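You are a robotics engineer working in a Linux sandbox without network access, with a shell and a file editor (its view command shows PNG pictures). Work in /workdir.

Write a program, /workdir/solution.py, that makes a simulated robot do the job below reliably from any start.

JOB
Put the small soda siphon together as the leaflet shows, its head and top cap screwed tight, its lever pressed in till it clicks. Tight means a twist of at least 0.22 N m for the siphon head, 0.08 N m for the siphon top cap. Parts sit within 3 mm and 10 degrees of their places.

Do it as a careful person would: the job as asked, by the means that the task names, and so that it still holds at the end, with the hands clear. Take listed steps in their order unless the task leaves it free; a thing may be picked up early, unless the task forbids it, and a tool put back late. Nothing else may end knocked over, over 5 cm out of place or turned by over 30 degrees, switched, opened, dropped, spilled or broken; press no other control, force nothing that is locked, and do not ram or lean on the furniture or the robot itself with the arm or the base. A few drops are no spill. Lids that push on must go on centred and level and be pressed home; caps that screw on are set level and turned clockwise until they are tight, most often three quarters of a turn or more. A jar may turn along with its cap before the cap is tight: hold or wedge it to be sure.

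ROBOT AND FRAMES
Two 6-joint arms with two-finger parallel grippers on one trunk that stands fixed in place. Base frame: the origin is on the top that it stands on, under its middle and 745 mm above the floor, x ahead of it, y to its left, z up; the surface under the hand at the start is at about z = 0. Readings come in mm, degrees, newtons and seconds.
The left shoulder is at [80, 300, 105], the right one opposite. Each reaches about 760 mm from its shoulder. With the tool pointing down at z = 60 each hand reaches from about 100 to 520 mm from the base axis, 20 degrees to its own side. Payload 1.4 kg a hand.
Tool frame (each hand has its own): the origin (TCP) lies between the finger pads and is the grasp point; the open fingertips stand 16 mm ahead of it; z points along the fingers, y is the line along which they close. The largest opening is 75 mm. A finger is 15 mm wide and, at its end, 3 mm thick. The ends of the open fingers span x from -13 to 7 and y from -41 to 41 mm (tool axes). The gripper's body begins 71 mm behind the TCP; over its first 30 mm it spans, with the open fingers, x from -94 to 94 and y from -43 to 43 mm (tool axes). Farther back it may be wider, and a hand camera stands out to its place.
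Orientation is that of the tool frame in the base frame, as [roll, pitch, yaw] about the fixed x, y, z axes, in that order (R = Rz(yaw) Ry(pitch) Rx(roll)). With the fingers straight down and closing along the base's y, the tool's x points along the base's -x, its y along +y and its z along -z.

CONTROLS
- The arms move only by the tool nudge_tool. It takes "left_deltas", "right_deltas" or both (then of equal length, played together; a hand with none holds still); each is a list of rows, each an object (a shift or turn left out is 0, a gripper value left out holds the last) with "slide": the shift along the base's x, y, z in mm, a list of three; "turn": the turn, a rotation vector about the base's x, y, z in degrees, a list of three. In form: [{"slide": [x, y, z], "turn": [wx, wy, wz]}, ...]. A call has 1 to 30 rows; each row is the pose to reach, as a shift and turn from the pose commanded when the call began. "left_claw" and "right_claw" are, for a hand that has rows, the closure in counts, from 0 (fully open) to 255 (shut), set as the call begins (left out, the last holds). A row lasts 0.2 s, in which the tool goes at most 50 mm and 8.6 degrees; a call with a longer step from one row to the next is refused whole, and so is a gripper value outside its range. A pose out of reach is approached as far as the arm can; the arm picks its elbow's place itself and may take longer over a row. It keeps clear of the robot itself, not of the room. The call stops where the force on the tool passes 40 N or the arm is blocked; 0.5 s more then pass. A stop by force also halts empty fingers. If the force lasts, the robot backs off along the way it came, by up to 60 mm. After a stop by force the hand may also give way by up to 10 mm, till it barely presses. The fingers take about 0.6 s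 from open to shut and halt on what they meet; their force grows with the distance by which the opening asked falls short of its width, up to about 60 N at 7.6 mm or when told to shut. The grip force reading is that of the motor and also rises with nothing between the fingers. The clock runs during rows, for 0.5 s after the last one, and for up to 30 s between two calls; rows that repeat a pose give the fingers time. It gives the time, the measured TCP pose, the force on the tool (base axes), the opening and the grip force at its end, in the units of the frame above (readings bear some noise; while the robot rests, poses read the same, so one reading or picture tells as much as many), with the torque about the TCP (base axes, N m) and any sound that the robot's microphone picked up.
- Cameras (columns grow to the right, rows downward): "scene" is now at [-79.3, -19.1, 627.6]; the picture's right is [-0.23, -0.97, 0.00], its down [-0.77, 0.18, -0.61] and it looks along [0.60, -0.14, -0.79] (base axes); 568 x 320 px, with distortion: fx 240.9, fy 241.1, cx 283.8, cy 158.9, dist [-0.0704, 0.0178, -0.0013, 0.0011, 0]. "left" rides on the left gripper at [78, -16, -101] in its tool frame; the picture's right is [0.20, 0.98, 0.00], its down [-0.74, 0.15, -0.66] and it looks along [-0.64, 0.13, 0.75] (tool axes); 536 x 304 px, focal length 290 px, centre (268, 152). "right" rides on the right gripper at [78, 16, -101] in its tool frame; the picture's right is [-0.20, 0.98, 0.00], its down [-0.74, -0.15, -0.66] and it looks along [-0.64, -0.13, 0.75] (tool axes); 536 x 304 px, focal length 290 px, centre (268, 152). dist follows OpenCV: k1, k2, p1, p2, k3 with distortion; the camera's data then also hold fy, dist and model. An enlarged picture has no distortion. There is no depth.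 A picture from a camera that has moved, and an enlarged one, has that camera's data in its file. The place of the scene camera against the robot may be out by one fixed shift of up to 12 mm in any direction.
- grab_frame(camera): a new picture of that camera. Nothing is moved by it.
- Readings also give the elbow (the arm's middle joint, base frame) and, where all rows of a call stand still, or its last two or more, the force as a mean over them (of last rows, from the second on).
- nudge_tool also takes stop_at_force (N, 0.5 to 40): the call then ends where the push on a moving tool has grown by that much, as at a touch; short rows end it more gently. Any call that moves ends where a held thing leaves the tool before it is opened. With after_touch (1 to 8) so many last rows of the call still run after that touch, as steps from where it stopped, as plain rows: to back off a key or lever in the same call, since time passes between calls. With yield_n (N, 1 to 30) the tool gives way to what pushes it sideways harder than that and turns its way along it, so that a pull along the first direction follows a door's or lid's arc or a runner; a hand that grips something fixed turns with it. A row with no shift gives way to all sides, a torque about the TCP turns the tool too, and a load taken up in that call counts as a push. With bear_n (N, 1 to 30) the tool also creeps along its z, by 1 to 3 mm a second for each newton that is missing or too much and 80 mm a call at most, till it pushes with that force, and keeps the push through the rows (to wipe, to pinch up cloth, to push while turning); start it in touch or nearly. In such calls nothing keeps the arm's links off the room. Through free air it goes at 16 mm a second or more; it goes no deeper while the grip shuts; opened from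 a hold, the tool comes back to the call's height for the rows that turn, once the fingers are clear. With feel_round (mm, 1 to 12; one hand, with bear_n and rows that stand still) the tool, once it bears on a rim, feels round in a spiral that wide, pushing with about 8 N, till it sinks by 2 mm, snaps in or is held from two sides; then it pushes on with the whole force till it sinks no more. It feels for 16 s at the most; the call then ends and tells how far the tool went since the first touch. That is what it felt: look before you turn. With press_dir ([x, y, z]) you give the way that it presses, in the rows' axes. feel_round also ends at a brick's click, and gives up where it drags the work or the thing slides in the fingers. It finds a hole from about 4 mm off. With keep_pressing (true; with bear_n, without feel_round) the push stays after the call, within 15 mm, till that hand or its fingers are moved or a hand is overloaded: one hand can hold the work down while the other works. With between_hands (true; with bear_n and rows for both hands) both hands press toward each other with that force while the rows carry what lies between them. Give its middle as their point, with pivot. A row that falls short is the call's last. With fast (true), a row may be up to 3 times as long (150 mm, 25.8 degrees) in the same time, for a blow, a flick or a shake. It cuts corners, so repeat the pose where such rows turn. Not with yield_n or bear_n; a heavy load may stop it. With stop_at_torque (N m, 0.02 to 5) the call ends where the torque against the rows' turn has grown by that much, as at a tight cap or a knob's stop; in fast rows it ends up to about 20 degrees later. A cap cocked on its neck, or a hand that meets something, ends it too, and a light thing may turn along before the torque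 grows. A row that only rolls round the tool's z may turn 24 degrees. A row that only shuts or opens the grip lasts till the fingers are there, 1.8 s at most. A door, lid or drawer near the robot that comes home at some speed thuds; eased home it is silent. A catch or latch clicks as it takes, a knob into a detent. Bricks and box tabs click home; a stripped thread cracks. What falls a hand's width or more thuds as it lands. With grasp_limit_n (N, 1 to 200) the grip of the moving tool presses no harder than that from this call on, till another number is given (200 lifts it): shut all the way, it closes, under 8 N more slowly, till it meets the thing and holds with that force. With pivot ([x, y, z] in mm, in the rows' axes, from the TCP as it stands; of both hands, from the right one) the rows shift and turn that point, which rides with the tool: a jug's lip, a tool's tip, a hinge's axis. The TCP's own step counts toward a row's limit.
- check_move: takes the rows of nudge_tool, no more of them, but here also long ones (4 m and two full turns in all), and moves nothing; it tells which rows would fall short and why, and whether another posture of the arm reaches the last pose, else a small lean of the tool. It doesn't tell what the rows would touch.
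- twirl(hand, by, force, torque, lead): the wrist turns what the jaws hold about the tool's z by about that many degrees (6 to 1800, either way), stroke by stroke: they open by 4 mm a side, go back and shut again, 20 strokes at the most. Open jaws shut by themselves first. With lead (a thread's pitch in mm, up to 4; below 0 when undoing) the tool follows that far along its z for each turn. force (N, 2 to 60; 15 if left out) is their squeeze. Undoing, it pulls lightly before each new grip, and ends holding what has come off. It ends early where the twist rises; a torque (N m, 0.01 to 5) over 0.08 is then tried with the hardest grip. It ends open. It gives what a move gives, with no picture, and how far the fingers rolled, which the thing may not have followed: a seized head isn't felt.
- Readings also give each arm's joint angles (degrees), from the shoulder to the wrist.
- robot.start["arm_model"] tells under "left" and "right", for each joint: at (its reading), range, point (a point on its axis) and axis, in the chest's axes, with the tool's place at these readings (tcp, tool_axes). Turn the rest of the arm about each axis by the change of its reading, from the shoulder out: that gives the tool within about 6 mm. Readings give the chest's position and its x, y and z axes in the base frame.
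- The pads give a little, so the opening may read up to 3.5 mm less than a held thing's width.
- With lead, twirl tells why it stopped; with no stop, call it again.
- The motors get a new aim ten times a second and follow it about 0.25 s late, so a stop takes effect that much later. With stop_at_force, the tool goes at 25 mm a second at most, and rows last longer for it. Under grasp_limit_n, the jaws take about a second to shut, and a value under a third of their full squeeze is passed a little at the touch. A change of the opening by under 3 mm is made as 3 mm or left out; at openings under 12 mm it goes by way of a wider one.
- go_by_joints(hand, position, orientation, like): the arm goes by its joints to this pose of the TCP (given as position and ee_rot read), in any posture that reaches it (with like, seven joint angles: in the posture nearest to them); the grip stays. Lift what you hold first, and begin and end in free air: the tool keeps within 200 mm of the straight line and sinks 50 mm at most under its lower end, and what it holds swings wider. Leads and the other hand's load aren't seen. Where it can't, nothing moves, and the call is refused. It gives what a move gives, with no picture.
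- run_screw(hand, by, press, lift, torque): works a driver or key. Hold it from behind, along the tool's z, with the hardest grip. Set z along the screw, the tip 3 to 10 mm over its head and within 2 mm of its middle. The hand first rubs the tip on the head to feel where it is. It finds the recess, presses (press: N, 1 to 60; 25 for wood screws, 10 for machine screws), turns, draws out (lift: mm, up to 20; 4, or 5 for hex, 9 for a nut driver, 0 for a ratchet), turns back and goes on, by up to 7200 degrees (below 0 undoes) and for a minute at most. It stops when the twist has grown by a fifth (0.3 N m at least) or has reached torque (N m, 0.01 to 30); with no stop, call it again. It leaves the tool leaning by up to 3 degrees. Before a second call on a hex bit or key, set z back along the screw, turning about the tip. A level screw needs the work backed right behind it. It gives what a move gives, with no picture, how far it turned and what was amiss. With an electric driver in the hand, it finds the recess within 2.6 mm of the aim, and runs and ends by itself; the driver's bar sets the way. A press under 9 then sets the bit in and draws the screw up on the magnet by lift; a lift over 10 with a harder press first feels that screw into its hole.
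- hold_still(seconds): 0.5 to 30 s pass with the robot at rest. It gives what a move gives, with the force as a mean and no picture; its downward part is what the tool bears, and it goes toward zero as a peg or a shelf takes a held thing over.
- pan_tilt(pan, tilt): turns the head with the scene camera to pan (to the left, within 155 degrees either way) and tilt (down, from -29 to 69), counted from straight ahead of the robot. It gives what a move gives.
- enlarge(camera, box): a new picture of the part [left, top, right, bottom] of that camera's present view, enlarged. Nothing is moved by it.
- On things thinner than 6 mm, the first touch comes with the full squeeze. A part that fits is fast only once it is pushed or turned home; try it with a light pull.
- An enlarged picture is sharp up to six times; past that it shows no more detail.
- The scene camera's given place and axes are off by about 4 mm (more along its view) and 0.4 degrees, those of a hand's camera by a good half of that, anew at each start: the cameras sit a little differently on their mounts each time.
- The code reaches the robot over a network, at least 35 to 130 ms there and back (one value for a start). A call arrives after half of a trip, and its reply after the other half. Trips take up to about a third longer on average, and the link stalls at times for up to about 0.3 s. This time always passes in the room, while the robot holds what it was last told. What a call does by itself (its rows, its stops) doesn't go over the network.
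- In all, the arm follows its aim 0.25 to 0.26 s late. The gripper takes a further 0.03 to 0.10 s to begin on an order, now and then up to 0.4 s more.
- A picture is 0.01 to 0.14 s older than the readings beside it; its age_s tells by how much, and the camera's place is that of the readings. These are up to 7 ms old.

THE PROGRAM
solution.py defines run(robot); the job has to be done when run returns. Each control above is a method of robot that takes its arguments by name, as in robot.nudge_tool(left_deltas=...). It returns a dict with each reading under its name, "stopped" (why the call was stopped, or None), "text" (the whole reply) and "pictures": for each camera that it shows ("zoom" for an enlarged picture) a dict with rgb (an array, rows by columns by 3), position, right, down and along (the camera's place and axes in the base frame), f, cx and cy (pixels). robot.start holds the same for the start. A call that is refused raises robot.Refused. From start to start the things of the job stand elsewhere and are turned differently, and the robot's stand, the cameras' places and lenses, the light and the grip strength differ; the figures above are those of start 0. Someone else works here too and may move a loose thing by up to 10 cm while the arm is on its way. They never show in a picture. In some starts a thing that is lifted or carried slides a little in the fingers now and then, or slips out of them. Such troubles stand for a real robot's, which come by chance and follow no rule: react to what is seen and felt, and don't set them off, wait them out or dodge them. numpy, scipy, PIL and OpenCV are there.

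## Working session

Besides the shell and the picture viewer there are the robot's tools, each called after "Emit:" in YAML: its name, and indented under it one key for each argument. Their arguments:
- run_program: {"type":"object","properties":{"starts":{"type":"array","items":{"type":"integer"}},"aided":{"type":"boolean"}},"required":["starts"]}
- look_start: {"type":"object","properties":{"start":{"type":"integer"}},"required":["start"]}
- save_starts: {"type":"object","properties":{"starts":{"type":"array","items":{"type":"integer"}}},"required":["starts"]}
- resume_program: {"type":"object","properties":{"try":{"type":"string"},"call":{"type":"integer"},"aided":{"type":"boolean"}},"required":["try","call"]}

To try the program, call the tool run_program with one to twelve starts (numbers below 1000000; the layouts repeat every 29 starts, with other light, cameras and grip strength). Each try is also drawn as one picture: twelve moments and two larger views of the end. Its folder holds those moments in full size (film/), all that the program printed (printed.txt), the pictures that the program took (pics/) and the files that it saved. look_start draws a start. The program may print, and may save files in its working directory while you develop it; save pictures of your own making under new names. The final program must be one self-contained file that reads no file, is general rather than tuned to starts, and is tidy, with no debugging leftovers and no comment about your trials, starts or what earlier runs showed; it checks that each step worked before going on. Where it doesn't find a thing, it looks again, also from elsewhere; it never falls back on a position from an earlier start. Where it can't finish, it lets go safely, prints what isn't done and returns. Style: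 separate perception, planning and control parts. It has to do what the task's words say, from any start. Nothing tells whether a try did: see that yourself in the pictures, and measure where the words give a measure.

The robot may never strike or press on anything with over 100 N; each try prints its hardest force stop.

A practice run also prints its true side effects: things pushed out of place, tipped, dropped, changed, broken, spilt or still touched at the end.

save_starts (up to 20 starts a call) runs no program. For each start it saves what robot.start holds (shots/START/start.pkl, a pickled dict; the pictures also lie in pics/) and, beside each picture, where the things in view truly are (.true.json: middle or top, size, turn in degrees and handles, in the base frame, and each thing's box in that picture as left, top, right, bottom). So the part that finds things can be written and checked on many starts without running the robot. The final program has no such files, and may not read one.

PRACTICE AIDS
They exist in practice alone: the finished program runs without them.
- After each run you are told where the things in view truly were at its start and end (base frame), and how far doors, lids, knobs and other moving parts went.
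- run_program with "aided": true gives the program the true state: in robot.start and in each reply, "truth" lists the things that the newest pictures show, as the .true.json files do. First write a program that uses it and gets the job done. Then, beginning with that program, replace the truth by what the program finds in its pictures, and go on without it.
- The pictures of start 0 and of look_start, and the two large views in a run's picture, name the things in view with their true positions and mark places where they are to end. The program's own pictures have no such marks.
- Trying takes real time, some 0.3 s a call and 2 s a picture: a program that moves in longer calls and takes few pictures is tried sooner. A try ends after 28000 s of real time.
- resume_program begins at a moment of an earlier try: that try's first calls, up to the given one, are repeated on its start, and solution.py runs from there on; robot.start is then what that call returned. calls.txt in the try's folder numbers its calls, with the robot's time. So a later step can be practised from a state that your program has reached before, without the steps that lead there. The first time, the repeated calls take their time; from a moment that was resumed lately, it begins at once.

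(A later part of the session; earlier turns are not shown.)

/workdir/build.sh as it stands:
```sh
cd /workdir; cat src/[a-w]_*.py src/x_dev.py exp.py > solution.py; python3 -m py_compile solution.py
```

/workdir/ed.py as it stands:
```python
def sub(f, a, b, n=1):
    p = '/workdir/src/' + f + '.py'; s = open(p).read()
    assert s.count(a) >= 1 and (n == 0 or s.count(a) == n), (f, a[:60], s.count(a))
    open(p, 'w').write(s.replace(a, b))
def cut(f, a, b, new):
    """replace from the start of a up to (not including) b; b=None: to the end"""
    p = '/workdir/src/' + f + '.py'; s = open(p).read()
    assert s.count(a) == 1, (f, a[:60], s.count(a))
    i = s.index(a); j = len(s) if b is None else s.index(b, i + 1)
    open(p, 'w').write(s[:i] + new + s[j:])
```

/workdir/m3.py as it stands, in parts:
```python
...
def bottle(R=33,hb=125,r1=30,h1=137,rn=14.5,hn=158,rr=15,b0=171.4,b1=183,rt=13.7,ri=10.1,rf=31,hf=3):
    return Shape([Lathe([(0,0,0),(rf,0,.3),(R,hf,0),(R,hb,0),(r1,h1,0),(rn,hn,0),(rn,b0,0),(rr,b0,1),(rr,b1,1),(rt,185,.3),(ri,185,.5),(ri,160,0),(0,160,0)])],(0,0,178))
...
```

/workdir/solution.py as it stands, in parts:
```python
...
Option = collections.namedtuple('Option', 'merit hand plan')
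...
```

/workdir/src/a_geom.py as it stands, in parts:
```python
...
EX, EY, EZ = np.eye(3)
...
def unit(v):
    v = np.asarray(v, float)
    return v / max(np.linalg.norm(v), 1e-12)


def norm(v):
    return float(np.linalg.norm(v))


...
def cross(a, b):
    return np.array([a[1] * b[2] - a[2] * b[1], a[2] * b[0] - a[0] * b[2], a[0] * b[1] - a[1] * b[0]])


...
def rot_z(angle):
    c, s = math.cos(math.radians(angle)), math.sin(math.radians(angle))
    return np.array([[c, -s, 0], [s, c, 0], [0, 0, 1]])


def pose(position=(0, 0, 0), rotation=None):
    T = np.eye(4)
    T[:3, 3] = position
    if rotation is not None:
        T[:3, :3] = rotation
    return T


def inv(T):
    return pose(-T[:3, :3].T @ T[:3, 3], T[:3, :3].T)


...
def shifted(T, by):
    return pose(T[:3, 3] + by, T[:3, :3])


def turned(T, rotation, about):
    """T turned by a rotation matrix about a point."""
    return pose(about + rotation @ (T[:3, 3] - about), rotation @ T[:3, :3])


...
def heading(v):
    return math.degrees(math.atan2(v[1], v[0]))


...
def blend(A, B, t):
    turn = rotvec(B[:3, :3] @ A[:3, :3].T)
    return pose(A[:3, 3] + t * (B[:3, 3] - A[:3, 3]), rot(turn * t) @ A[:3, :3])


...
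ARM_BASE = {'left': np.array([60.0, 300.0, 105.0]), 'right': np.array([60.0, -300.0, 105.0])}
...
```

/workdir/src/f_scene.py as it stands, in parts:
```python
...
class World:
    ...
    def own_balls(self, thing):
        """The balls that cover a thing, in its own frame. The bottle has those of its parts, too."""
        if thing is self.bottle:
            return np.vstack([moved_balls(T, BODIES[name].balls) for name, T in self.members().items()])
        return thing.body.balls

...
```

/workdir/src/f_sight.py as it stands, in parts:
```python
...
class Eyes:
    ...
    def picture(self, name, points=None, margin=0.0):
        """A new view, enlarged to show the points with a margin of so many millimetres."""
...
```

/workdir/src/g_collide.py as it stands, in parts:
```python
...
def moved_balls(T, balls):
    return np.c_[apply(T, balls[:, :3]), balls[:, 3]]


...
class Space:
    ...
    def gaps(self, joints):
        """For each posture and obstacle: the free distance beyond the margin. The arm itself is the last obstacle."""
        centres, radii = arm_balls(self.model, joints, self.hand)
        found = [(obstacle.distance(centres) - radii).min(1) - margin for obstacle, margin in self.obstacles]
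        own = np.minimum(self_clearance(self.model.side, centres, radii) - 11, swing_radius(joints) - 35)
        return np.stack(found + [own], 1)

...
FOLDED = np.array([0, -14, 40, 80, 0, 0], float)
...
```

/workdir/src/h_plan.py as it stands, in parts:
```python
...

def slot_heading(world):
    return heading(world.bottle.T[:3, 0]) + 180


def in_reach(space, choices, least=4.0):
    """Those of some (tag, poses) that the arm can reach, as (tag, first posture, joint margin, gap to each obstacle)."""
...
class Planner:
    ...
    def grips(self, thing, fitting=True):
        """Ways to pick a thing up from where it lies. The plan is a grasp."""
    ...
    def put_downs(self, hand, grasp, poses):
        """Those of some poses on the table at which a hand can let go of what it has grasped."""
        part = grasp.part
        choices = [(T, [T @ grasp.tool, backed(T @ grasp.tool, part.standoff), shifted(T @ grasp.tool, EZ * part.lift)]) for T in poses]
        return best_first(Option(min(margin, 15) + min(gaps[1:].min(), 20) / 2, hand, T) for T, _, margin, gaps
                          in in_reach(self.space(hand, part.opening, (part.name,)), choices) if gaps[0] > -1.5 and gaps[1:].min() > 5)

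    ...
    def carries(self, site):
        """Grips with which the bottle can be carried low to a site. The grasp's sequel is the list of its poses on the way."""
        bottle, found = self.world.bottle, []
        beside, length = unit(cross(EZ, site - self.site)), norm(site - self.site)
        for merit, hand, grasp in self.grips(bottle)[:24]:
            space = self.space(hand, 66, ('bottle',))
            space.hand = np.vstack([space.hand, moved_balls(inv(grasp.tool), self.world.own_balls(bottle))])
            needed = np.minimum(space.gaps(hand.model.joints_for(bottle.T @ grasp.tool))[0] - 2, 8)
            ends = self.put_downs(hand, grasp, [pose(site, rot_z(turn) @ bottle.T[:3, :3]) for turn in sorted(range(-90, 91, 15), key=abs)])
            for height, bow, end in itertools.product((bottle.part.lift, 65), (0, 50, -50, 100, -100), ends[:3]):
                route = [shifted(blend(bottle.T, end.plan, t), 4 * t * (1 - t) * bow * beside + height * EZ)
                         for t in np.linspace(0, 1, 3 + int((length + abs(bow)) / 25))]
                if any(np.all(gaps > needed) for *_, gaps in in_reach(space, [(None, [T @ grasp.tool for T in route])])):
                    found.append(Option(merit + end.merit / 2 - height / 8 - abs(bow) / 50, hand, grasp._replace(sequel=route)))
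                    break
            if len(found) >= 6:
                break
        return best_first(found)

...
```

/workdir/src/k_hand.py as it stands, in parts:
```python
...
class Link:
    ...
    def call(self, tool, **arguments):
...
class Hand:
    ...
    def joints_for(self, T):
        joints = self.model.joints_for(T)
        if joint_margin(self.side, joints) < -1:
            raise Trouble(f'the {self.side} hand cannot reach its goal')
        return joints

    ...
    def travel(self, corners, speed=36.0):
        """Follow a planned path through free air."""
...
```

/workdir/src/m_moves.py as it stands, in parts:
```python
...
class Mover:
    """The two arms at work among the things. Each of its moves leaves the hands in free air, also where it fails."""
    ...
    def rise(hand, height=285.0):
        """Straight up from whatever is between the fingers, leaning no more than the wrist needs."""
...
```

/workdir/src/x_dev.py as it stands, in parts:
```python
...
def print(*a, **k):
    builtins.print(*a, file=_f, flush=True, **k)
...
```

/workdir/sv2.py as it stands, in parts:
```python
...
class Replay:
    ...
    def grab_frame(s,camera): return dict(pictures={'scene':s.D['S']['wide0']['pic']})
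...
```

```bash
cd /workdir && cat > e1.py <<'E'
from ed import *
sub('h_plan', """def slot_heading(world):""", """def swung(centre, A, B, t):
    \"\"\"A pose between two others, on the way round an arm's base.\"\"\"
    swing = heading(B[:3, 3] - centre) - heading(A[:3, 3] - centre)
    return turned(blend(A, turned(B, rot_z(-swing), centre), t), rot_z(t * swing), centre)


def slot_heading(world):""")
cut('h_plan', """        bottle, found = self.world.bottle, []
        beside, length""", """            if len(found) >= 6:""", """        bottle, found, beside = self.world.bottle, [], unit(cross(EZ, site - self.site))
        for merit, hand, grasp in self.grips(bottle)[:24]:
            space, base = self.space(hand, 66, ('bottle',)), ARM_BASE[hand.side]
            space.hand = np.vstack([space.hand, moved_balls(inv(grasp.tool), self.world.own_balls(bottle))])
            needed = np.minimum(space.gaps(hand.model.joints_for(bottle.T @ grasp.tool))[0] - 2, 8)
            swing = heading(site - base) - heading(self.site - base)
            turns = swing + np.array(sorted(range(-90, 91, 15), key=abs))
            ends = self.put_downs(hand, grasp, [pose(site, rot_z(turn) @ bottle.T[:3, :3]) for turn in turns])
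            for height, bow, end in itertools.product((bottle.part.lift, 65), (0, 50, -50, 100, -100), ends[:3]):
                route = [shifted(swung(base, bottle.T, end.plan, t), 4 * t * (1 - t) * bow * beside + height * EZ)
                         for t in np.linspace(0, 1, 3 + int((norm(site - self.site) + abs(swing) + abs(bow)) / 25))]
                if any(np.all(gaps > needed) for *_, gaps in in_reach(space, [(None, [T @ grasp.tool for T in route])])):
                    found.append(Option(merit + end.merit / 2 - height / 8 - abs(bow) / 50, hand, grasp._replace(sequel=route)))
                    break
""")
E
python3 e1.py && python3 g8.py | tail -9; cat src/a_geom.py
```

```text
[[117. 177. 509.  57. 454. 229. 215. 267. 156. 261. 249. 155. 130. 187.  92. 224.  46.]]
bottle grips [(31, 'left', 60), (30, 'left', 60), (15, 'left', 68), (14, 'left', -60), (8, 'left', 60), (4, 'left', -68)]
site [300.   0.   0.] 13.213799953460693
[300.   0.   0.] [34, 34, 18, 16, 12, 4] -62
[340.   0.   0.] [34, 34, 18, 16, 12, 5] -64
[260.   0.   0.] [34, 34, 18, 12, 12, -7] -63
[320.  40.   0.] [34, 34, 18, 15, 12, 4] -62
[300. -40.   0.] [34, 34, 18, 17, 12, 6] -63
[340. -40.   0.] [33, 33, 17, 11, -8] -63
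import collections
import contextlib
import copy
import functools
import itertools
import math

import cv2
import numpy as np
from scipy import ndimage
from scipy.spatial.transform import Rotation

# =====================================================================================
# Geometry: poses are 4 x 4 matrices, lengths are millimetres, angles are degrees
# =====================================================================================

SIDES = ('left', 'right')
EX, EY, EZ = np.eye(3)


def other(side):
    return 'right' if side == 'left' else 'left'


def unit(v):
    v = np.asarray(v, float)
    return v / max(np.linalg.norm(v), 1e-12)


def norm(v):
    return float(np.linalg.norm(v))


def wrap(angle):
    return (angle + 180.0) % 360.0 - 180.0


def cross(a, b):
    return np.array([a[1] * b[2] - a[2] * b[1], a[2] * b[0] - a[0] * b[2], a[0] * b[1] - a[1] * b[0]])


def rot(vector):
    """The rotation matrix of a rotation vector."""
    return cv2.Rodrigues(np.radians(np.asarray(vector, float)))[0]


def rotvec(matrix):
    return Rotation.from_matrix(matrix[:3, :3]).as_rotvec(degrees=True)


def rot_x(angle):
    c, s = math.cos(math.radians(angle)), math.sin(math.radians(angle))
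    return np.array([[1, 0, 0], [0, c, -s], [0, s, c]])


def rot_y(angle):
    c, s = math.cos(math.radians(angle)), math.sin(math.radians(angle))
    return np.array([[c, 0, s], [0, 1, 0], [-s, 0, c]])


def rot_z(angle):
    c, s = math.cos(math.radians(angle)), math.sin(math.radians(angle))
    return np.array([[c, -s, 0], [s, c, 0], [0, 0, 1]])


def pose(position=(0, 0, 0), rotation=None):
    T = np.eye(4)
    T[:3, 3] = position
    if rotation is not None:
        T[:3, :3] = rotation
    return T


def inv(T):
    return pose(-T[:3, :3].T @ T[:3, 3], T[:3, :3].T)


def apply(T, points):
    return np.asarray(points, float) @ T[:3, :3].T + T[:3, 3]


def shifted(T, by):
    return pose(T[:3, 3] + by, T[:3, :3])


def turned(T, rotation, about):
    """T turned by a rotation matrix about a point."""
    return pose(about + rotation @ (T[:3, 3] - about), rotation @ T[:3, :3])


def angle_between(a, b):
    return math.degrees(math.atan2(norm(cross(a, b)), float(np.dot(a, b))))


def align(a, b):
    """The smallest rotation that takes direction a to direction b."""
    axis = cross(unit(a), unit(b))
    if norm(axis) < 1e-9:
        if np.dot(a, b) > 0:
            return np.eye(3)
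        axis = cross(a, EX if abs(unit(a)[0]) < 0.9 else EY)
    return rot(unit(axis) * angle_between(a, b))


def heading(v):
    return math.degrees(math.atan2(v[1], v[0]))


def direction(angle):
    return np.array([math.cos(math.radians(angle)), math.sin(math.radians(angle)), 0.0])


def gap(A, B):
    """Distance and angle between two poses."""
    cosine = (np.trace(A[:3, :3].T @ B[:3, :3]) - 1) / 2
    return norm(A[:3, 3] - B[:3, 3]), math.degrees(math.acos(min(1.0, max(-1.0, cosine))))


def blend(A, B, t):
    turn = rotvec(B[:3, :3] @ A[:3, :3].T)
    return pose(A[:3, 3] + t * (B[:3, 3] - A[:3, 3]), rot(turn * t) @ A[:3, :3])


def hand_rotation(yaw, lean):
    """Fingers that close level and lean from straight down toward the heading yaw."""
    return rot_z(yaw) @ rot_y(180.0 - lean)


# =====================================================================================
# Kinematics: joints are (swing, shoulder, elbow, wrist pitch, wrist yaw, roll)
# =====================================================================================

ARM_BASE = {'left': np.array([60.0, 300.0, 105.0]), 'right': np.array([60.0, -300.0, 105.0])}
SHOULDER_OUT, UPPER_ARM, WRIST_LINK = 20.0, 264.0, 74.0
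FOREARM, FOREARM_BEND = math.hypot(60, 245), math.degrees(math.atan2(60, 245))
WRIST_TO_TCP = np.array([44.0, 0.0, 166.3])
JOINT_LOW = {side: np.array([swing, -88.0, 2.0, -88.0, -88.0, -118.0]) for side, swing in zip(SIDES, (-173.0, -148.0))}
JOINT_HIGH = {side: np.array([swing, 118.0, 175.0, 88.0, 88.0, 118.0]) for side, swing in zip(SIDES, (148.0, 173.0))}
JOINT_SPRING = np.radians([80.0, 80.0, 80.0, 10.0, 10.0, 10.0])
JOINT_FRICTION = np.array([0.3, 0.45, 0.45, 0.05, 0.04, 0.04])


def joint_frames(side, q):
    """Frames at the shoulder, the elbow, the wrist's pitch joint, the wrist's middle and the TCP."""
    swing = rot_z(q[0])
    shoulder = pose(ARM_BASE[side] + swing[:, 0] * SHOULDER_OUT, swing @ rot_y(q[1]))
    elbow = pose(apply(shoulder, (0, 0, UPPER_ARM)), swing @ rot_y(q[1] + q[2]))
    pitch = pose(apply(elbow, (-60, 0, 245)), swing @ rot_y(q[1] + q[2] + q[3]))
    wrist = pose(apply(pitch, (0, 0, WRIST_LINK)), pitch[:3, :3] @ rot_x(q[4]))
    tool = wrist[:3, :3] @ rot_z(q[5])
    return shoulder, elbow, pitch, wrist, pose(wrist[:3, 3] + tool @ WRIST_TO_TCP, tool)


def forward(side, q):
    return joint_frames(side, q)[-1]


def inverse(side, T):
    """The joint angles that reach a TCP pose, whatever their limits; None where the arm is too short."""
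    w = T[:3, 3] - T[:3, :3] @ WRIST_TO_TCP - ARM_BASE[side]
    swing = heading(w)
    R = rot_z(-swing) @ T[:3, :3]
    yaw = math.degrees(math.asin(max(-1.0, min(1.0, -R[1, 2]))))
    pitch = math.degrees(math.atan2(R[0, 2], R[2, 2]))
    pitch += 360.0 if pitch < -60 else 0.0
    roll = math.degrees(math.atan2(R[1, 0], R[1, 1]))
    out = math.hypot(w[0], w[1]) - SHOULDER_OUT - WRIST_LINK * math.sin(math.radians(pitch))
    up = w[2] - WRIST_LINK * math.cos(math.radians(pitch))
    cosine = (out * out + up * up - UPPER_ARM ** 2 - FOREARM ** 2) / (2 * UPPER_ARM * FOREARM)
    if abs(cosine) > 1:
        return None
    bend = math.acos(cosine)
    shoulder = math.degrees(math.atan2(out, up) - math.atan2(FOREARM * math.sin(bend), UPPER_ARM + FOREARM * cosine))
    elbow = math.degrees(bend) + FOREARM_BEND
    return np.array([swing, shoulder, elbow, pitch - shoulder - elbow, yaw, roll])


def levers(side, q, point):
    """Each joint's torque (N m) for a unit force (N) at a point of the tool's frame and for a unit torque, along x, y and z."""
    shoulder, elbow, pitch, wrist, tool = joint_frames(side, q)
    axes = np.array([EZ, shoulder[:3, 1], elbow[:3, 1], pitch[:3, 1], wrist[:3, 0], wrist[:3, 2]])
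    centres = np.array([ARM_BASE[side]] + [F[:3, 3] for F in (shoulder, elbow, pitch, wrist, wrist)])
    return np.c_[np.cross(axes, apply(tool, point) - centres) / 1000, axes]


def joint_margin(side, q):
    """How far the nearest joint is from its limit, or the elbow from a straight arm."""
    if q is None:
        return -180.0
    return float(min(np.min(q - JOINT_LOW[side]), np.min(JOINT_HIGH[side] - q), q[2] - FOREARM_BEND - 12.0))


def outreach(side, q):
    """How far the TCP is from the axis about which the arm swings."""
    return norm((forward(side, q)[:3, 3] - ARM_BASE[side])[:2])


def read_joints(side, reply):
    j = reply[side + '_joint angles']
    s = -1.0 if side == 'left' else 1.0
    return np.array([s * j[0], j[1], j[3], j[4], s * (j[5] - 90.0), s * j[6]])


def read_pose(side, reply):
    return pose(reply[side + '_position'], Rotation.from_euler('xyz', reply[side + '_ee_rot'], degrees=True).as_matrix())
```

```bash
cd /workdir && sh build.sh && cp -r src bak/src_061
```

```text
(no output)
```

Emit:
run_program:
  starts: [52,56]

```text
start 52: the program ran to its end; ended at 539 s after 368 calls; force stops 0; side effects: none; picture: runs/062_start52/film.png
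truly, at the start (base frame, mm): small siphon bottle middle [200.0, 196.0, 93.0], turned -138.0 degrees; neck seal middle [261.0, 348.0, 6.0], turned 164.0 degrees; dip tube middle [207.0, 557.0, 100.0], turned -56.0 degrees; valve plunger middle [-14.0, 274.0, 19.0], turned 176.0 degrees; siphon head middle [-39.0, 611.0, 13.0], turned -57.0 degrees; siphon lever middle [243.0, 39.0, 7.0], turned -21.0 degrees; siphon top cap middle [365.0, 68.0, 14.0], turned -12.0 degrees; bicarbonate box middle [505.0, -220.0, 85.0], turned -100.0 degrees; siphon leaflet middle [424.0, 621.0, 133.0], turned -87.0 degrees; tube stand middle [207.0, 557.0, 25.0], turned -56.0 degrees
truly, at the end (base frame, mm): small siphon bottle middle [334.0, -66.0, 93.0], turned -176.0 degrees; valve plunger middle [-14.0, 274.0, 19.0], turned 176.0 degrees; valve spring middle [169.0, 419.0, 8.0], turned 62.0 degrees; siphon head middle [319.0, -79.0, 202.0], turned 42.0 degrees; siphon lever middle [243.0, 39.0, 7.0], turned -21.0 degrees; siphon top cap middle [365.0, 68.0, 14.0], turned -12.0 degrees
Trouble: there is no way to grip the plunger
Trouble: there is no way to grip the plunger
Trouble: there is no way to grip the plunger
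Trouble: there is no way to grip the plunger
Trouble: there is no way to grip the plunger
Trouble: there is no way to grip the plunger
Trouble: there is no way to grip the plunger
Trouble: there is no way to grip the plunger
Not done: put the plunger in place; put the lever in place; put the spring in place; put the cap in place; scr

start 56: the program ran to its end; ended at 706 s after 447 calls; force stops 0; side effects: none; picture: runs/062_start56/film.png
truly, at the start (base frame, mm): small siphon bottle middle [18.0, 543.0, 93.0], turned -30.0 degrees; dip tube middle [231.0, 565.0, 100.0], turned -102.0 degrees; valve plunger middle [-12.0, 292.0, 19.0], turned 95.0 degrees; valve spring middle [228.0, 143.0, 8.0], turned -40.0 degrees; siphon head middle [198.0, 436.0, 13.0], turned 134.0 degrees; siphon lever middle [242.0, 206.0, 7.0], turned -37.0 degrees; siphon top cap middle [154.0, 218.0, 14.0], turned -70.0 degrees; bicarbonate box middle [505.0, -220.0, 85.0], turned -100.0 degrees; tube stand middle [231.0, 564.0, 25.0], turned -102.0 degrees; siphon leaflet middle [433.0, 685.0, 133.0], turned -89.0 degrees
truly, at the end (base frame, mm): small siphon bottle middle [298.0, 2.0, 93.0], turned 178.0 degrees; dip tube middle [231.0, 565.0, 100.0], turned -102.0 degrees; valve plunger middle [-12.0, 292.0, 19.0], turned 95.0 degrees; valve spring middle [228.0, 143.0, 8.0], turned -40.0 degrees; siphon head middle [198.0, 436.0, 13.0], turned 134.0 degrees; siphon lever middle [242.0, 206.0, 7.0], turned -37.0 degrees; siphon top cap middle [154.0, 218.0, 14.0], turned -70.0 degrees
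Trouble: the seal cannot be found
Trouble: the seal cannot be found
Trouble: the seal cannot be found
Trouble: the seal cannot be found
Trouble: the seal cannot be found
Trouble: the seal cannot be found
Trouble: the seal cannot be found
Trouble: the seal cannot be found
Not done: put the seal in place; put the tube in place; put the head in place; screw the head tight; put the p
```

```bash
cd /workdir && cat o.sh; sed -n '/STEP 6/,$p' runs/062_start52/out.txt | cut -c1-170 | head -70
```

```text
# o.sh [run] : condensed out.txt
d=/workdir/runs/$1; [ -n "$1" -a -d "$d" ] || d=$(ls -d /workdir/runs/${1:-}* | tail -1)
cut -c1-${W:-170} $d/out.txt | grep -v "single\|# [0-9]* siphon\|examine\|gone \[\]\|mount"
===== STEP 6 put the plunger in place: call 340 clock 498.0 real 446 cpu 46
approach plunger left 34 merit 74 lean -24 [-128.6    -8.64  144.88   63.66    8.46  -22.22]
  # 82 sight plunger 0.74 n106 [-17.19 272.34   0.63] axis [-3.78  4.65]
Trouble: there is no way to grip the plunger
  gone []
Trouble: there is no way to grip the plunger
  gone []
Trouble: there is no way to grip the plunger
  gone []
Trouble: there is no way to grip the plunger
  gone []
Trouble: there is no way to grip the plunger
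  gone []
Trouble: there is no way to grip the plunger
  gone []
Trouble: there is no way to grip the plunger
  gone []
Trouble: there is no way to grip the plunger
Not done: put the plunger in place; put the lever in place; put the spring in place; put the cap in place; screw the cap tight; take the hands clear
```

View /workdir/runs/062_start56/film.png

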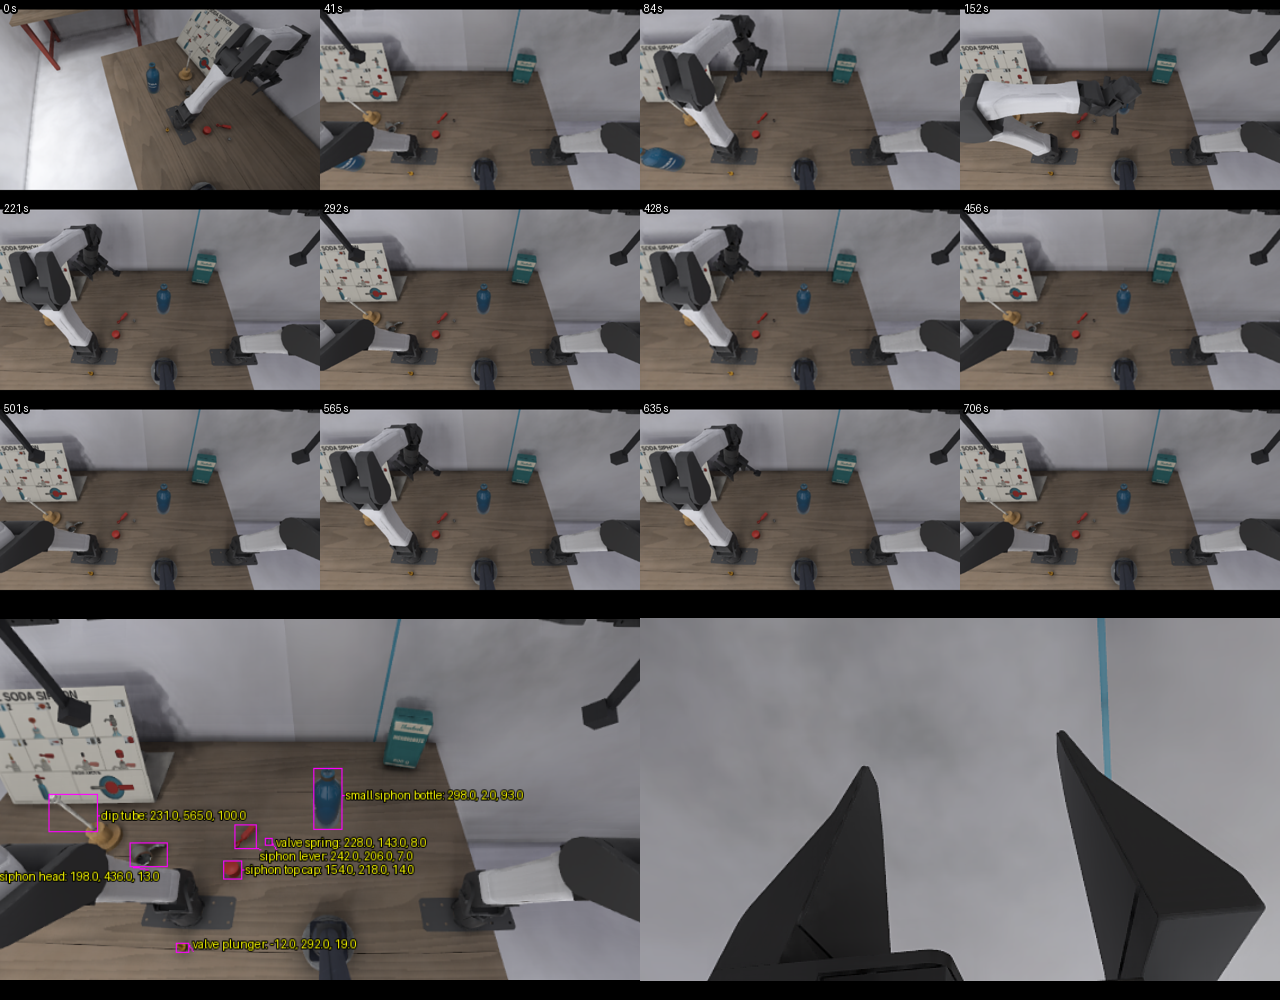

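```bash
cd /workdir && ls runs/062_start56/pics | grep -v json | sed -n 1,110p | tr '\n' ' '; grep -n "STEP\|Trouble" runs/062_start56/out.txt | head; cat mont.py
```

```text
000_left.png 000_right.png 000_scene.png 002_left.png 005_right.png 010_scene.png 011_scene.png 012_zoom.png 013_zoom.png 014_zoom.png 015_zoom.png 016_zoom.png 017_zoom.png 018_zoom.png 019_zoom.png 020_zoom.png 021_zoom.png 022_zoom.png 023_zoom.png 024_zoom.png 025_zoom.png 028_zoom.png 030_zoom.png 034_zoom.png 035_zoom.png 036_zoom.png 039_zoom.png 042_scene.png 043_left.png 044_right.png 045_scene.png 046_zoom.png 047_zoom.png 048_zoom.png 049_zoom.png 050_zoom.png 051_zoom.png 054_left.png 058_left.png 062_right.png 064_right.png 067_left.png 069_left.png 071_right.png 074_right.png 076_right.png 080_left.png 083_left.png 085_left.png 089_zoom.png 091_zoom.png 094_zoom.png 101_left.png 106_left.png 114_zoom.png 117_scene.png 118_left.png 119_right.png 121_scene.png 122_zoom.png 123_zoom.png 124_zoom.png 125_zoom.png 126_zoom.png 127_zoom.png 129_right.png 132_left.png 137_left.png 140_right.png 143_right.png 145_left.png 147_left.png 149_right.png 152_right.png 154_right.png 157_left.png 160_left.png 162_left.png 165_scene.png 166_scene.png 167_left.png 168_right.png 170_scene.png 171_zoom.png 172_zoom.png 173_zoom.png 174_zoom.png 175_zoom.png 176_zoom.png 178_right.png 180_left.png 184_left.png 188_right.png 190_right.png 192_left.png 194_left.png 196_right.png 199_right.png 201_right.png 204_left.png 208_left.png 210_left.png 213_scene.png 214_scene.png 215_left.png 216_right.png 218_scene.png 219_zoom.png 220_zoom.png 221_zoom.png 1:===== STEP 0 look at the table: call 0 clock 0.0 real 0 cpu 0
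18:===== STEP 1 stand the bottle between the arms: call 73 clock 95.8 real 47 cpu 7
32:===== STEP 2 put the seal in place: call 97 clock 151.4 real 91 cpu 24
33:Trouble: the seal cannot be found
35:Trouble: the seal cannot be found
37:Trouble: the seal cannot be found
39:Trouble: the seal cannot be found
41:Trouble: the seal cannot be found
43:Trouble: the seal cannot be found
45:Trouble: the seal cannot be found
import sys, cv2, numpy as np
def mont(files, out, cols=2, scale=1.0, label=True):
    ims=[cv2.imread(f) if isinstance(f,str) else f for f in files]
    h=max(i.shape[0] for i in ims); w=max(i.shape[1] for i in ims)
    rows=(len(ims)+cols-1)//cols
    M=np.zeros((rows*h,cols*w,3),np.uint8)
    for k,i in enumerate(ims):
        r,c=divmod(k,cols); M[r*h:r*h+i.shape[0],c*w:c*w+i.shape[1]]=i
        if label and isinstance(files[k],str):
            cv2.putText(M,'/'.join(files[k].split('/')[-3:]).replace('pics/',''),(c*w+3,r*h+12),cv2.FONT_HERSHEY_SIMPLEX,0.4,(0,255,255),1)
    if scale!=1: M=cv2.resize(M,None,fx=scale,fy=scale,interpolation=cv2.INTER_CUBIC if scale>1 else cv2.INTER_AREA)
    cv2.imwrite(out,M)
if __name__=='__main__':
    mont(sys.argv[4:],sys.argv[1],int(sys.argv[2]),float(sys.argv[3]))
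```

```bash
cd /workdir && python3 mont.py tmp/a.png 3 0.8 $(for n in 011_scene 054_left 058_left 067_left 069_left 080_left 083_left 085_left 000_scene; do echo runs/062_start56/pics/$n.png; done)
```

```text
(no output)
```

View /workdir/tmp/a.png

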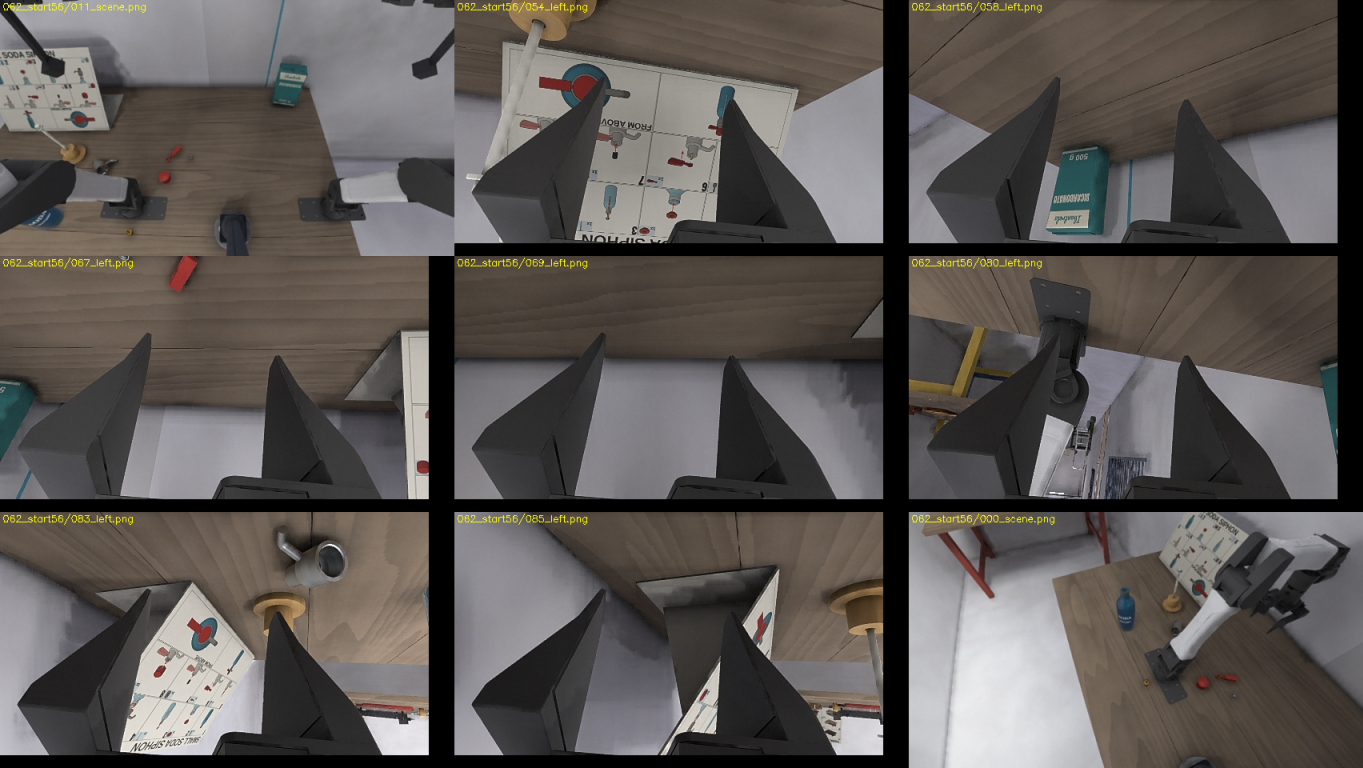

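```bash
cd /workdir && cat src/k_hand.py
```

```text
# =====================================================================================
# Control: the link to the robot and the two hands
# =====================================================================================

class Trouble(Exception):
    """A step has gone wrong. It can be tried again after a new look."""


class Link:
    """The robot's tools, and the newest readings that they gave."""

    def __init__(self, robot):
        self.robot, self.heard = robot, []
        self.note(robot.start)

    def note(self, reply):
        self.readings = reply
        self.poses = {side: read_pose(side, reply) for side in SIDES}

    def call(self, tool, **arguments):
        try:
            reply = getattr(self.robot, tool)(**arguments)
        except self.robot.Refused as refusal:
            raise Trouble(f'{tool} was refused: {refusal}') from None
        if 'clock' in reply:
            self.note(reply)
            reply['stopped'] = reply['stopped'] or next((line for line in reply['text'].splitlines() if 'out of reach' in line), None)
        if reply.get('heard'):
            self.heard.append(reply['heard'])
        return reply


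def eased(costs):
    """Indices into a path, whose steps cost so many rows each, for rows that start and end gently."""
    total = np.cumsum(np.r_[0.0, costs])
    count = 1
    while True:
        k = np.arange(count) + 0.75
        rates = np.minimum(1.0, np.minimum(k, k[::-1]) / 2.0)
        if rates.sum() >= total[-1]:
            return np.interp(np.cumsum(rates) / rates.sum() * total[-1], total + 1e-9 * np.arange(len(total)), np.arange(len(total)))
        count += 1


class Hand:
    """An arm with its gripper. Poses are true ones, as far as the calibration knows; the aim is the joints' command."""

    PLAY = 0.11

    def __init__(self, link, model):
        self.link, self.model, self.side = link, model, model.side
        self.aim = self.read
        self.play = 0.0
        self.claw = 0
        self.load, self.width = None, 0.0
        self.push, self.push_point, self.twist = np.zeros(3), np.zeros(3), 0.0

    @property
    def read(self):
        return inverse(self.side, self.link.poses[self.side])

    @property
    def joints(self):
        return self.read + (self.play, 0, 0, 0, 0, 0)

    @property
    def pose(self):
        return self.model.true_pose(self.joints)

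    @property
    def opening(self):
        return self.link.readings[self.side + '_grip_width']

    @property
    def idle(self):
        return self.load is None and self.claw < 255

    @property
    def force(self):
        return np.array(self.link.readings[self.side + '_contact_force'], float)

    @property
    def torque(self):
        return np.array(self.link.readings[self.side + '_wrist_torque'], float)

    @property
    def lag(self):
        """How far the TCP is from where its aim should hold it: large where something is in the way."""
        return self.link.poses[self.side][:3, 3] - forward(self.side, self.aim - self.lead(self.read))[:3, 3]

    @property
    def hindrance(self):
        """How much of the lag is more than friction accounts for."""
        return norm(self.lag) - 7 - max(0.0, outreach(self.side, self.aim) - 400) / 25

    @property
    def strain(self):
        """How far the joints trail their aim, beyond what the hand's push accounts for."""
        return self.aim - self.joints - self.lead(self.joints)

    def lead(self, joints):
        """How far the aim must be ahead of the soft joints for the hand's push and its twist about the upright."""
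        if not self.push.any() and not self.twist:
            return np.zeros(6)
        return levers(self.side, joints, self.push_point) @ np.r_[self.push, 0, 0, self.twist] / JOINT_SPRING

    def exert(self, up=0.0, point=(0, 0, 0), twist=0.0):
        """From the next move on, push upward with so many newtons at a point of the tool's frame, and twist."""
        self.push, self.push_point, self.twist = up * EZ, np.array(point, float), twist

    def effort(self, point=(0, 0, 0), twisting=False):
        """The force with which a point of the tool's frame pushes on the room, and the twist, by the strain of the joints."""
        A = levers(self.side, self.read, point)[:, [0, 1, 2, 5] if twisting else [0, 1, 2]]
        strain = (self.aim - self.read) * JOINT_SPRING
        return np.linalg.lstsq(A / JOINT_FRICTION[:, None], strain / JOINT_FRICTION, rcond=None)[0]

    def balls(self, bare=False):
        """The balls of the hand and, unless it is taken bare, of its load."""
        own = hand_balls(self.side, self.opening)
        return own if bare or self.load is None else np.vstack([own, moved_balls(self.load.in_hand, self.load.body.balls)])

    def arm_balls(self, joints=None, bare=False):
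        """The balls of the whole arm as it stands, or in some postures."""
        centres, radii = arm_balls(self.model, self.joints if joints is None else joints, self.balls(bare))
        return np.c_[centres.reshape(-1, 3), np.tile(radii, len(centres))]

    def joints_for(self, T):
        joints = self.model.joints_for(T)
        if joint_margin(self.side, joints) < -1:
            raise Trouble(f'the {self.side} hand cannot reach its goal')
        return joints

    def send(self, aims, **options):
        """One call, with a row for each aim. Gives the reply."""
        start, before = forward(self.side, self.aim), self.read[0]
        rows = [{'slide': (T[:3, 3] - start[:3, 3]).tolist(), 'turn': rotvec(T[:3, :3] @ start[:3, :3].T).tolist()}
                for T in (forward(self.side, aim) for aim in aims)]
        reply = self.link.call('nudge_tool', **{self.side + '_deltas': rows}, **options)
        for swing in np.diff([before] + [aim[0] + before - self.aim[0] for aim in aims[:-1]] + [self.read[0]]):
            self.play = float(np.clip(self.play - swing, -self.PLAY, self.PLAY))
        self.aim = self.read if reply['stopped'] or 'bear_n' in options else aims[-1]
        return reply

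    def follow(self, path, speed=36.0, turn=7.5, **options):
        """Run through a dense path of aims at so many millimetres and degrees a row. Gives why it stopped, or None."""
        path = np.array(path)
        poses = [forward(self.side, aim) for aim in path]
        costs = np.array([max(np.divide(gap(a, b), (speed, turn))) for a, b in zip(poses, poses[1:])])
        costs = np.maximum(costs, np.abs(np.diff(path, axis=0)).max(1) / 10.0)
        calls = math.ceil(costs.sum() / 24 + 1e-6)
        ends = np.minimum(np.searchsorted(np.cumsum(costs), costs.sum() * np.arange(1, calls + 1) / calls) + 1, len(costs))
        for first, last in zip(np.r_[0, ends[:-1]], ends):
            at = first + eased(costs[first:last])
            stopped = self.send(np.stack([np.interp(at, np.arange(len(path)), q) for q in path.T], 1), **options)['stopped']
            if stopped:
                return stopped
        return None

    def require(self, stopped):
        if stopped:
            raise Trouble(f'the {self.side} hand was stopped: {stopped}')

    def travel(self, corners, speed=36.0):
        """Follow a planned path through free air."""
        path = np.vstack([between_joints(a, b, 8.0)[1:] for a, b in zip(corners, corners[1:])])
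        self.require(self.follow([self.aim] + [joints + self.lead(joints) for joints in path], speed))
        if self.hindrance > 2:
            self.send([self.aim])
        if self.hindrance > 2:
            self.aim = self.read
            raise Trouble(f'the {self.side} hand fell short of its goal')

    def sweep(self, poses, keep_lag=False, **options):
        """Go through closely spaced poses. The joints' present lag is kept, or fades out."""
        lag = self.strain
        fade = np.ones(len(poses)) if keep_lag else np.linspace(1, 0, len(poses) + 1)[1:]
        path = [self.joints_for(T) for T in poses]
        return self.follow([self.aim] + [q + self.lead(q) + lag * share for q, share in zip(path, fade)], **options)

    def line(self, goal, speed=12.0, keep_lag=False):
        start = self.pose
        count = 1 + int(max(np.divide(gap(start, goal), (5.0, 2.0))))
        self.require(self.sweep([blend(start, goal, (k + 1) / count) for k in range(count)], keep_lag, speed=speed, turn=5.0))

    def miss(self, goal, point=(0, 0, 0)):
        """From a point of the tool's frame to where it would be with the hand at the goal."""
        return apply(goal, point) - apply(self.pose, point)

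    def reach(self, goal, point=(0, 0, 0), across=0.6, rise=1.0, speed=12.0):
        """Go to a pose in a straight line, and creep till a point of the tool's frame is that near to its place.
        The joints stick and slip, so their lag is averaged over the tries, and the later tries ask for less."""
        if max(np.divide(gap(self.pose, goal), (4.0, 2.0))) > 1:
            self.line(goal, speed)
        joints, trim = self.joints_for(goal), 0.0
        for attempt in range(18):
            miss = self.miss(goal, point)
            if max(norm(miss[:2]) / across, abs(miss[2]) / rise, gap(self.pose, goal)[1] / 0.9) < max(1.0, attempt / 8):
                return
            if self.hindrance > 0:
                self.line(self.pose)
                break
            trim = (trim + self.strain) / 2
            self.require(self.send([joints + self.lead(joints) + trim + 0.3 * (joints - self.joints)])['stopped'])
        if norm(self.miss(goal, point)) > 4:
            raise Trouble(f'the {self.side} hand is held back')

    def set_claw(self, counts, **options):
        self.claw = counts
        return self.send([self.aim], **{self.side + '_claw': counts}, **options)

    def relax(self, keep_weight=False):
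        """Stop pushing, and stay."""
        if not (keep_weight and self.load):
            self.exert()
        self.line(self.pose, 8.0)

    def open(self, width=75.0):
        self.load = None
        self.exert()
        counts = round(255 * (1 - width / 75.0))
        if counts != self.claw:
            self.set_claw(counts, grasp_limit_n=200)

    def pinch(self, width):
        """Bring the fingers to an opening, as for a soft thing that any set force would crush."""
        self.open(width)
        self.send([self.aim])

    def close(self, force):
        """Shut the fingers with that force, and wait till they rest. Gives the opening."""
        self.set_claw(255, grasp_limit_n=force)
        for _ in range(4):
            before = self.opening
            self.send([self.aim])
            if abs(self.opening - before) < 0.5:
                break
        return self.opening
```

```bash
cd /workdir && sed -n 1,110p src/d_vision.py
```

```text
# =====================================================================================
# Perception: fitting shapes to the edges in pictures
# =====================================================================================

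TONES = np.array([[0.3, 0.5, 0.2], [1.1, -1.1, 0.0], [0.65, 0.65, -1.3]], np.float32).T
TINTS = np.array([[1, 0, -1], [-0.5, 1, -0.5]], np.float32).T
CIRCLE = np.array([direction(angle) for angle in range(0, 360, 30)])


class View:
    """A picture with its camera. The camera's frame has x to the right, y down and z along the view."""

    def __init__(self, picture, frame=None):
        self.rgb = np.ascontiguousarray(picture['rgb'])
        self.frame = self.given_frame(picture) if frame is None else frame
        self.f = np.array([picture['f'], picture.get('fy', picture['f'])], float)
        self.centre = np.array([picture['cx'], picture['cy']], float) - 0.5
        self.dist = np.array(picture['dist'], float) if picture.get('dist') is not None else None
        self.size = np.array(self.rgb.shape[1::-1])
        self.covers = []
        self._tone = {}

    @staticmethod
    def given_frame(picture):
        u, _, vt = np.linalg.svd(np.array([picture['right'], picture['down'], picture['along']], float).T)
        return pose(picture['position'], u @ vt)

    @property
    def eye(self):
        return self.frame[:3, 3]

    def project(self, points):
        p = (np.asarray(points, float) - self.eye) @ self.frame[:3, :3]
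        xy = p[..., :2] / np.maximum(p[..., 2:], 1.0)
        if self.dist is not None:
            k1, k2, p1, p2, k3 = self.dist
            x, y = xy[..., 0], xy[..., 1]
            r2 = np.minimum(x * x + y * y, 4.0)
            scale = 1 + r2 * (k1 + r2 * (k2 + r2 * k3))
            xy = np.stack([x * scale + 2 * p1 * x * y + p2 * (r2 + 2 * x * x),
                           y * scale + p1 * (r2 + 2 * y * y) + 2 * p2 * x * y], -1)
        return xy * self.f + self.centre

    def ray(self, pixel):
        xy = (np.asarray(pixel, float) - self.centre) / self.f
        if self.dist is not None:
            xy = cv2.undistortPoints(xy.reshape(1, 1, 2), np.eye(3), self.dist).ravel()
        return unit(self.frame[:3, :3] @ np.append(xy, 1.0))

    def on_level(self, pixel, height):
        d = self.ray(pixel)
        return self.eye + d * (height - self.eye[2]) / min(d[2], -1e-3)

    def depth(self, point):
        return float((point - self.eye) @ self.frame[:3, 2])

    def scale(self, point):
        """Pixels to the millimetre."""
        return self.f[0] / max(self.depth(point), 20.0)

    def holds(self, pixels, border=3):
        return np.all((pixels >= border) & (pixels <= self.size - 1 - border), -1)

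    def smooth(self, blur):
        if blur not in self._tone:
            self._tone[blur] = cv2.GaussianBlur(self.rgb.astype(np.float32), (0, 0), blur) + 25.0
        return self._tone[blur]

    def tone(self, blur):
        """Brightness and two colour differences, all relative, so that the exposure matters little."""
        return np.log(self.smooth(blur)) @ TONES

    def tints(self, blur):
        """How warm and how green each pixel is."""
        return np.log(self.smooth(blur) - 15) @ TINTS

    def sample(self, picture, points):
        """A picture's values, in this view, at some points."""
        pixels = self.project(points).astype(np.float32)
        values = cv2.remap(picture, pixels if pixels.ndim == 3 else pixels[None], None, cv2.INTER_LINEAR)
        return values if pixels.ndim == 3 else values[0]

    def shadow(self, balls, grow):
        """The pixels that some balls cover, grown by so many millimetres."""
        mask = np.zeros(self.size[::-1], np.uint8)
        for ball in balls:
            if self.depth(ball[:3]) > ball[3] and angle_between(ball[:3] - self.eye, self.frame[:3, 2]) < 62:
                rim = self.project(ball[:3] + (ball[3] + grow) * CIRCLE @ align(EZ, ball[:3] - self.eye).T)
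                cv2.fillConvexPoly(mask, np.round(rim).astype(np.int32), 1)
        return mask > 0


class Edges:
    """The edges of a shape that one view should show."""

    def __init__(self, view, shape, T, spacing=5.0, covers=()):
        step = max(spacing / view.scale(apply(T, shape.middle)), 0.25)
        points, tangents, weights = shape.edges(apply(inv(T), view.eye), step)
        world = apply(T, points)
        keep = view.holds(view.project(world)) & ((world - view.eye) @ view.frame[:3, 2] > 5)
        for cover, where in list(covers) + view.covers:
            back = inv(where)
            if keep.any():
                keep[keep] = ~cover.hides(apply(back, world[keep]), apply(back, view.eye))
        self.view, self.points, self.tangents, self.weights = view, points[keep], tangents[keep], weights[keep]

    def __len__(self):
        return len(self.points)
```

```bash
cd /workdir && cat > exp.py <<'E'
def run(robot):
    m = Mover(robot)
    for hand in m.hands.values():
        m.rise(hand); hand.travel([hand.joints, FOLDED])
    h = m.hands['left']
    m.link.call('pan_tilt', pan=55, tilt=50)
    for swing in (0, -70, 70):
        q = FOLDED.copy(); q[0] = swing
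        h.travel([h.joints, q]); m.eyes.picture('scene')
        builtins.print([(t['name'], t['centre']) for t in m.link.robot.grab_frame(camera='scene').get('truth', []) if 'seal' in t['name']])
E
sh build.sh
```

```text
(no output)
```

Emit:
run_program:
  starts: [27]
  aided: true

```text
start 27: the program ran to its end; ended at 19 s after 14 calls; force stops 0; side effects: none; picture: runs/063_start27/film.png
truly, at the start (base frame, mm): small siphon bottle middle [18.0, 543.0, 93.0], turned -30.0 degrees; dip tube middle [231.0, 565.0, 100.0], turned -102.0 degrees; valve plunger middle [-12.0, 292.0, 19.0], turned 95.0 degrees; valve spring middle [228.0, 143.0, 8.0], turned -40.0 degrees; siphon head middle [198.0, 436.0, 13.0], turned 134.0 degrees; siphon lever middle [242.0, 206.0, 7.0], turned -37.0 degrees; siphon top cap middle [154.0, 218.0, 14.0], turned -70.0 degrees; bicarbonate box middle [505.0, -220.0, 85.0], turned -100.0 degrees; tube stand middle [231.0, 564.0, 25.0], turned -102.0 degrees; siphon leaflet middle [433.0, 685.0, 133.0], turned -89.0 degrees
truly, at the end (base frame, mm): small siphon bottle middle [18.0, 543.0, 93.0], turned -30.0 degrees; dip tube middle [231.0, 565.0, 100.0], turned -102.0 degrees; valve plunger middle [-12.0, 292.0, 19.0], turned 95.0 degrees; valve spring middle [228.0, 143.0, 8.0], turned -40.0 degrees; siphon lever middle [242.0, 206.0, 7.0], turned -37.0 degrees; siphon top cap middle [154.0, 218.0, 14.0], turned -70.0 degrees
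[]
[]
[]
```

```bash
cd /workdir && python3 mont.py tmp/a.png 2 1.2 $(ls runs/063_start27/pics/*_scene.png | sed -n '2p;4p;6p') runs/063_start27/pics/000_scene.png
```

```text
(no output)
```

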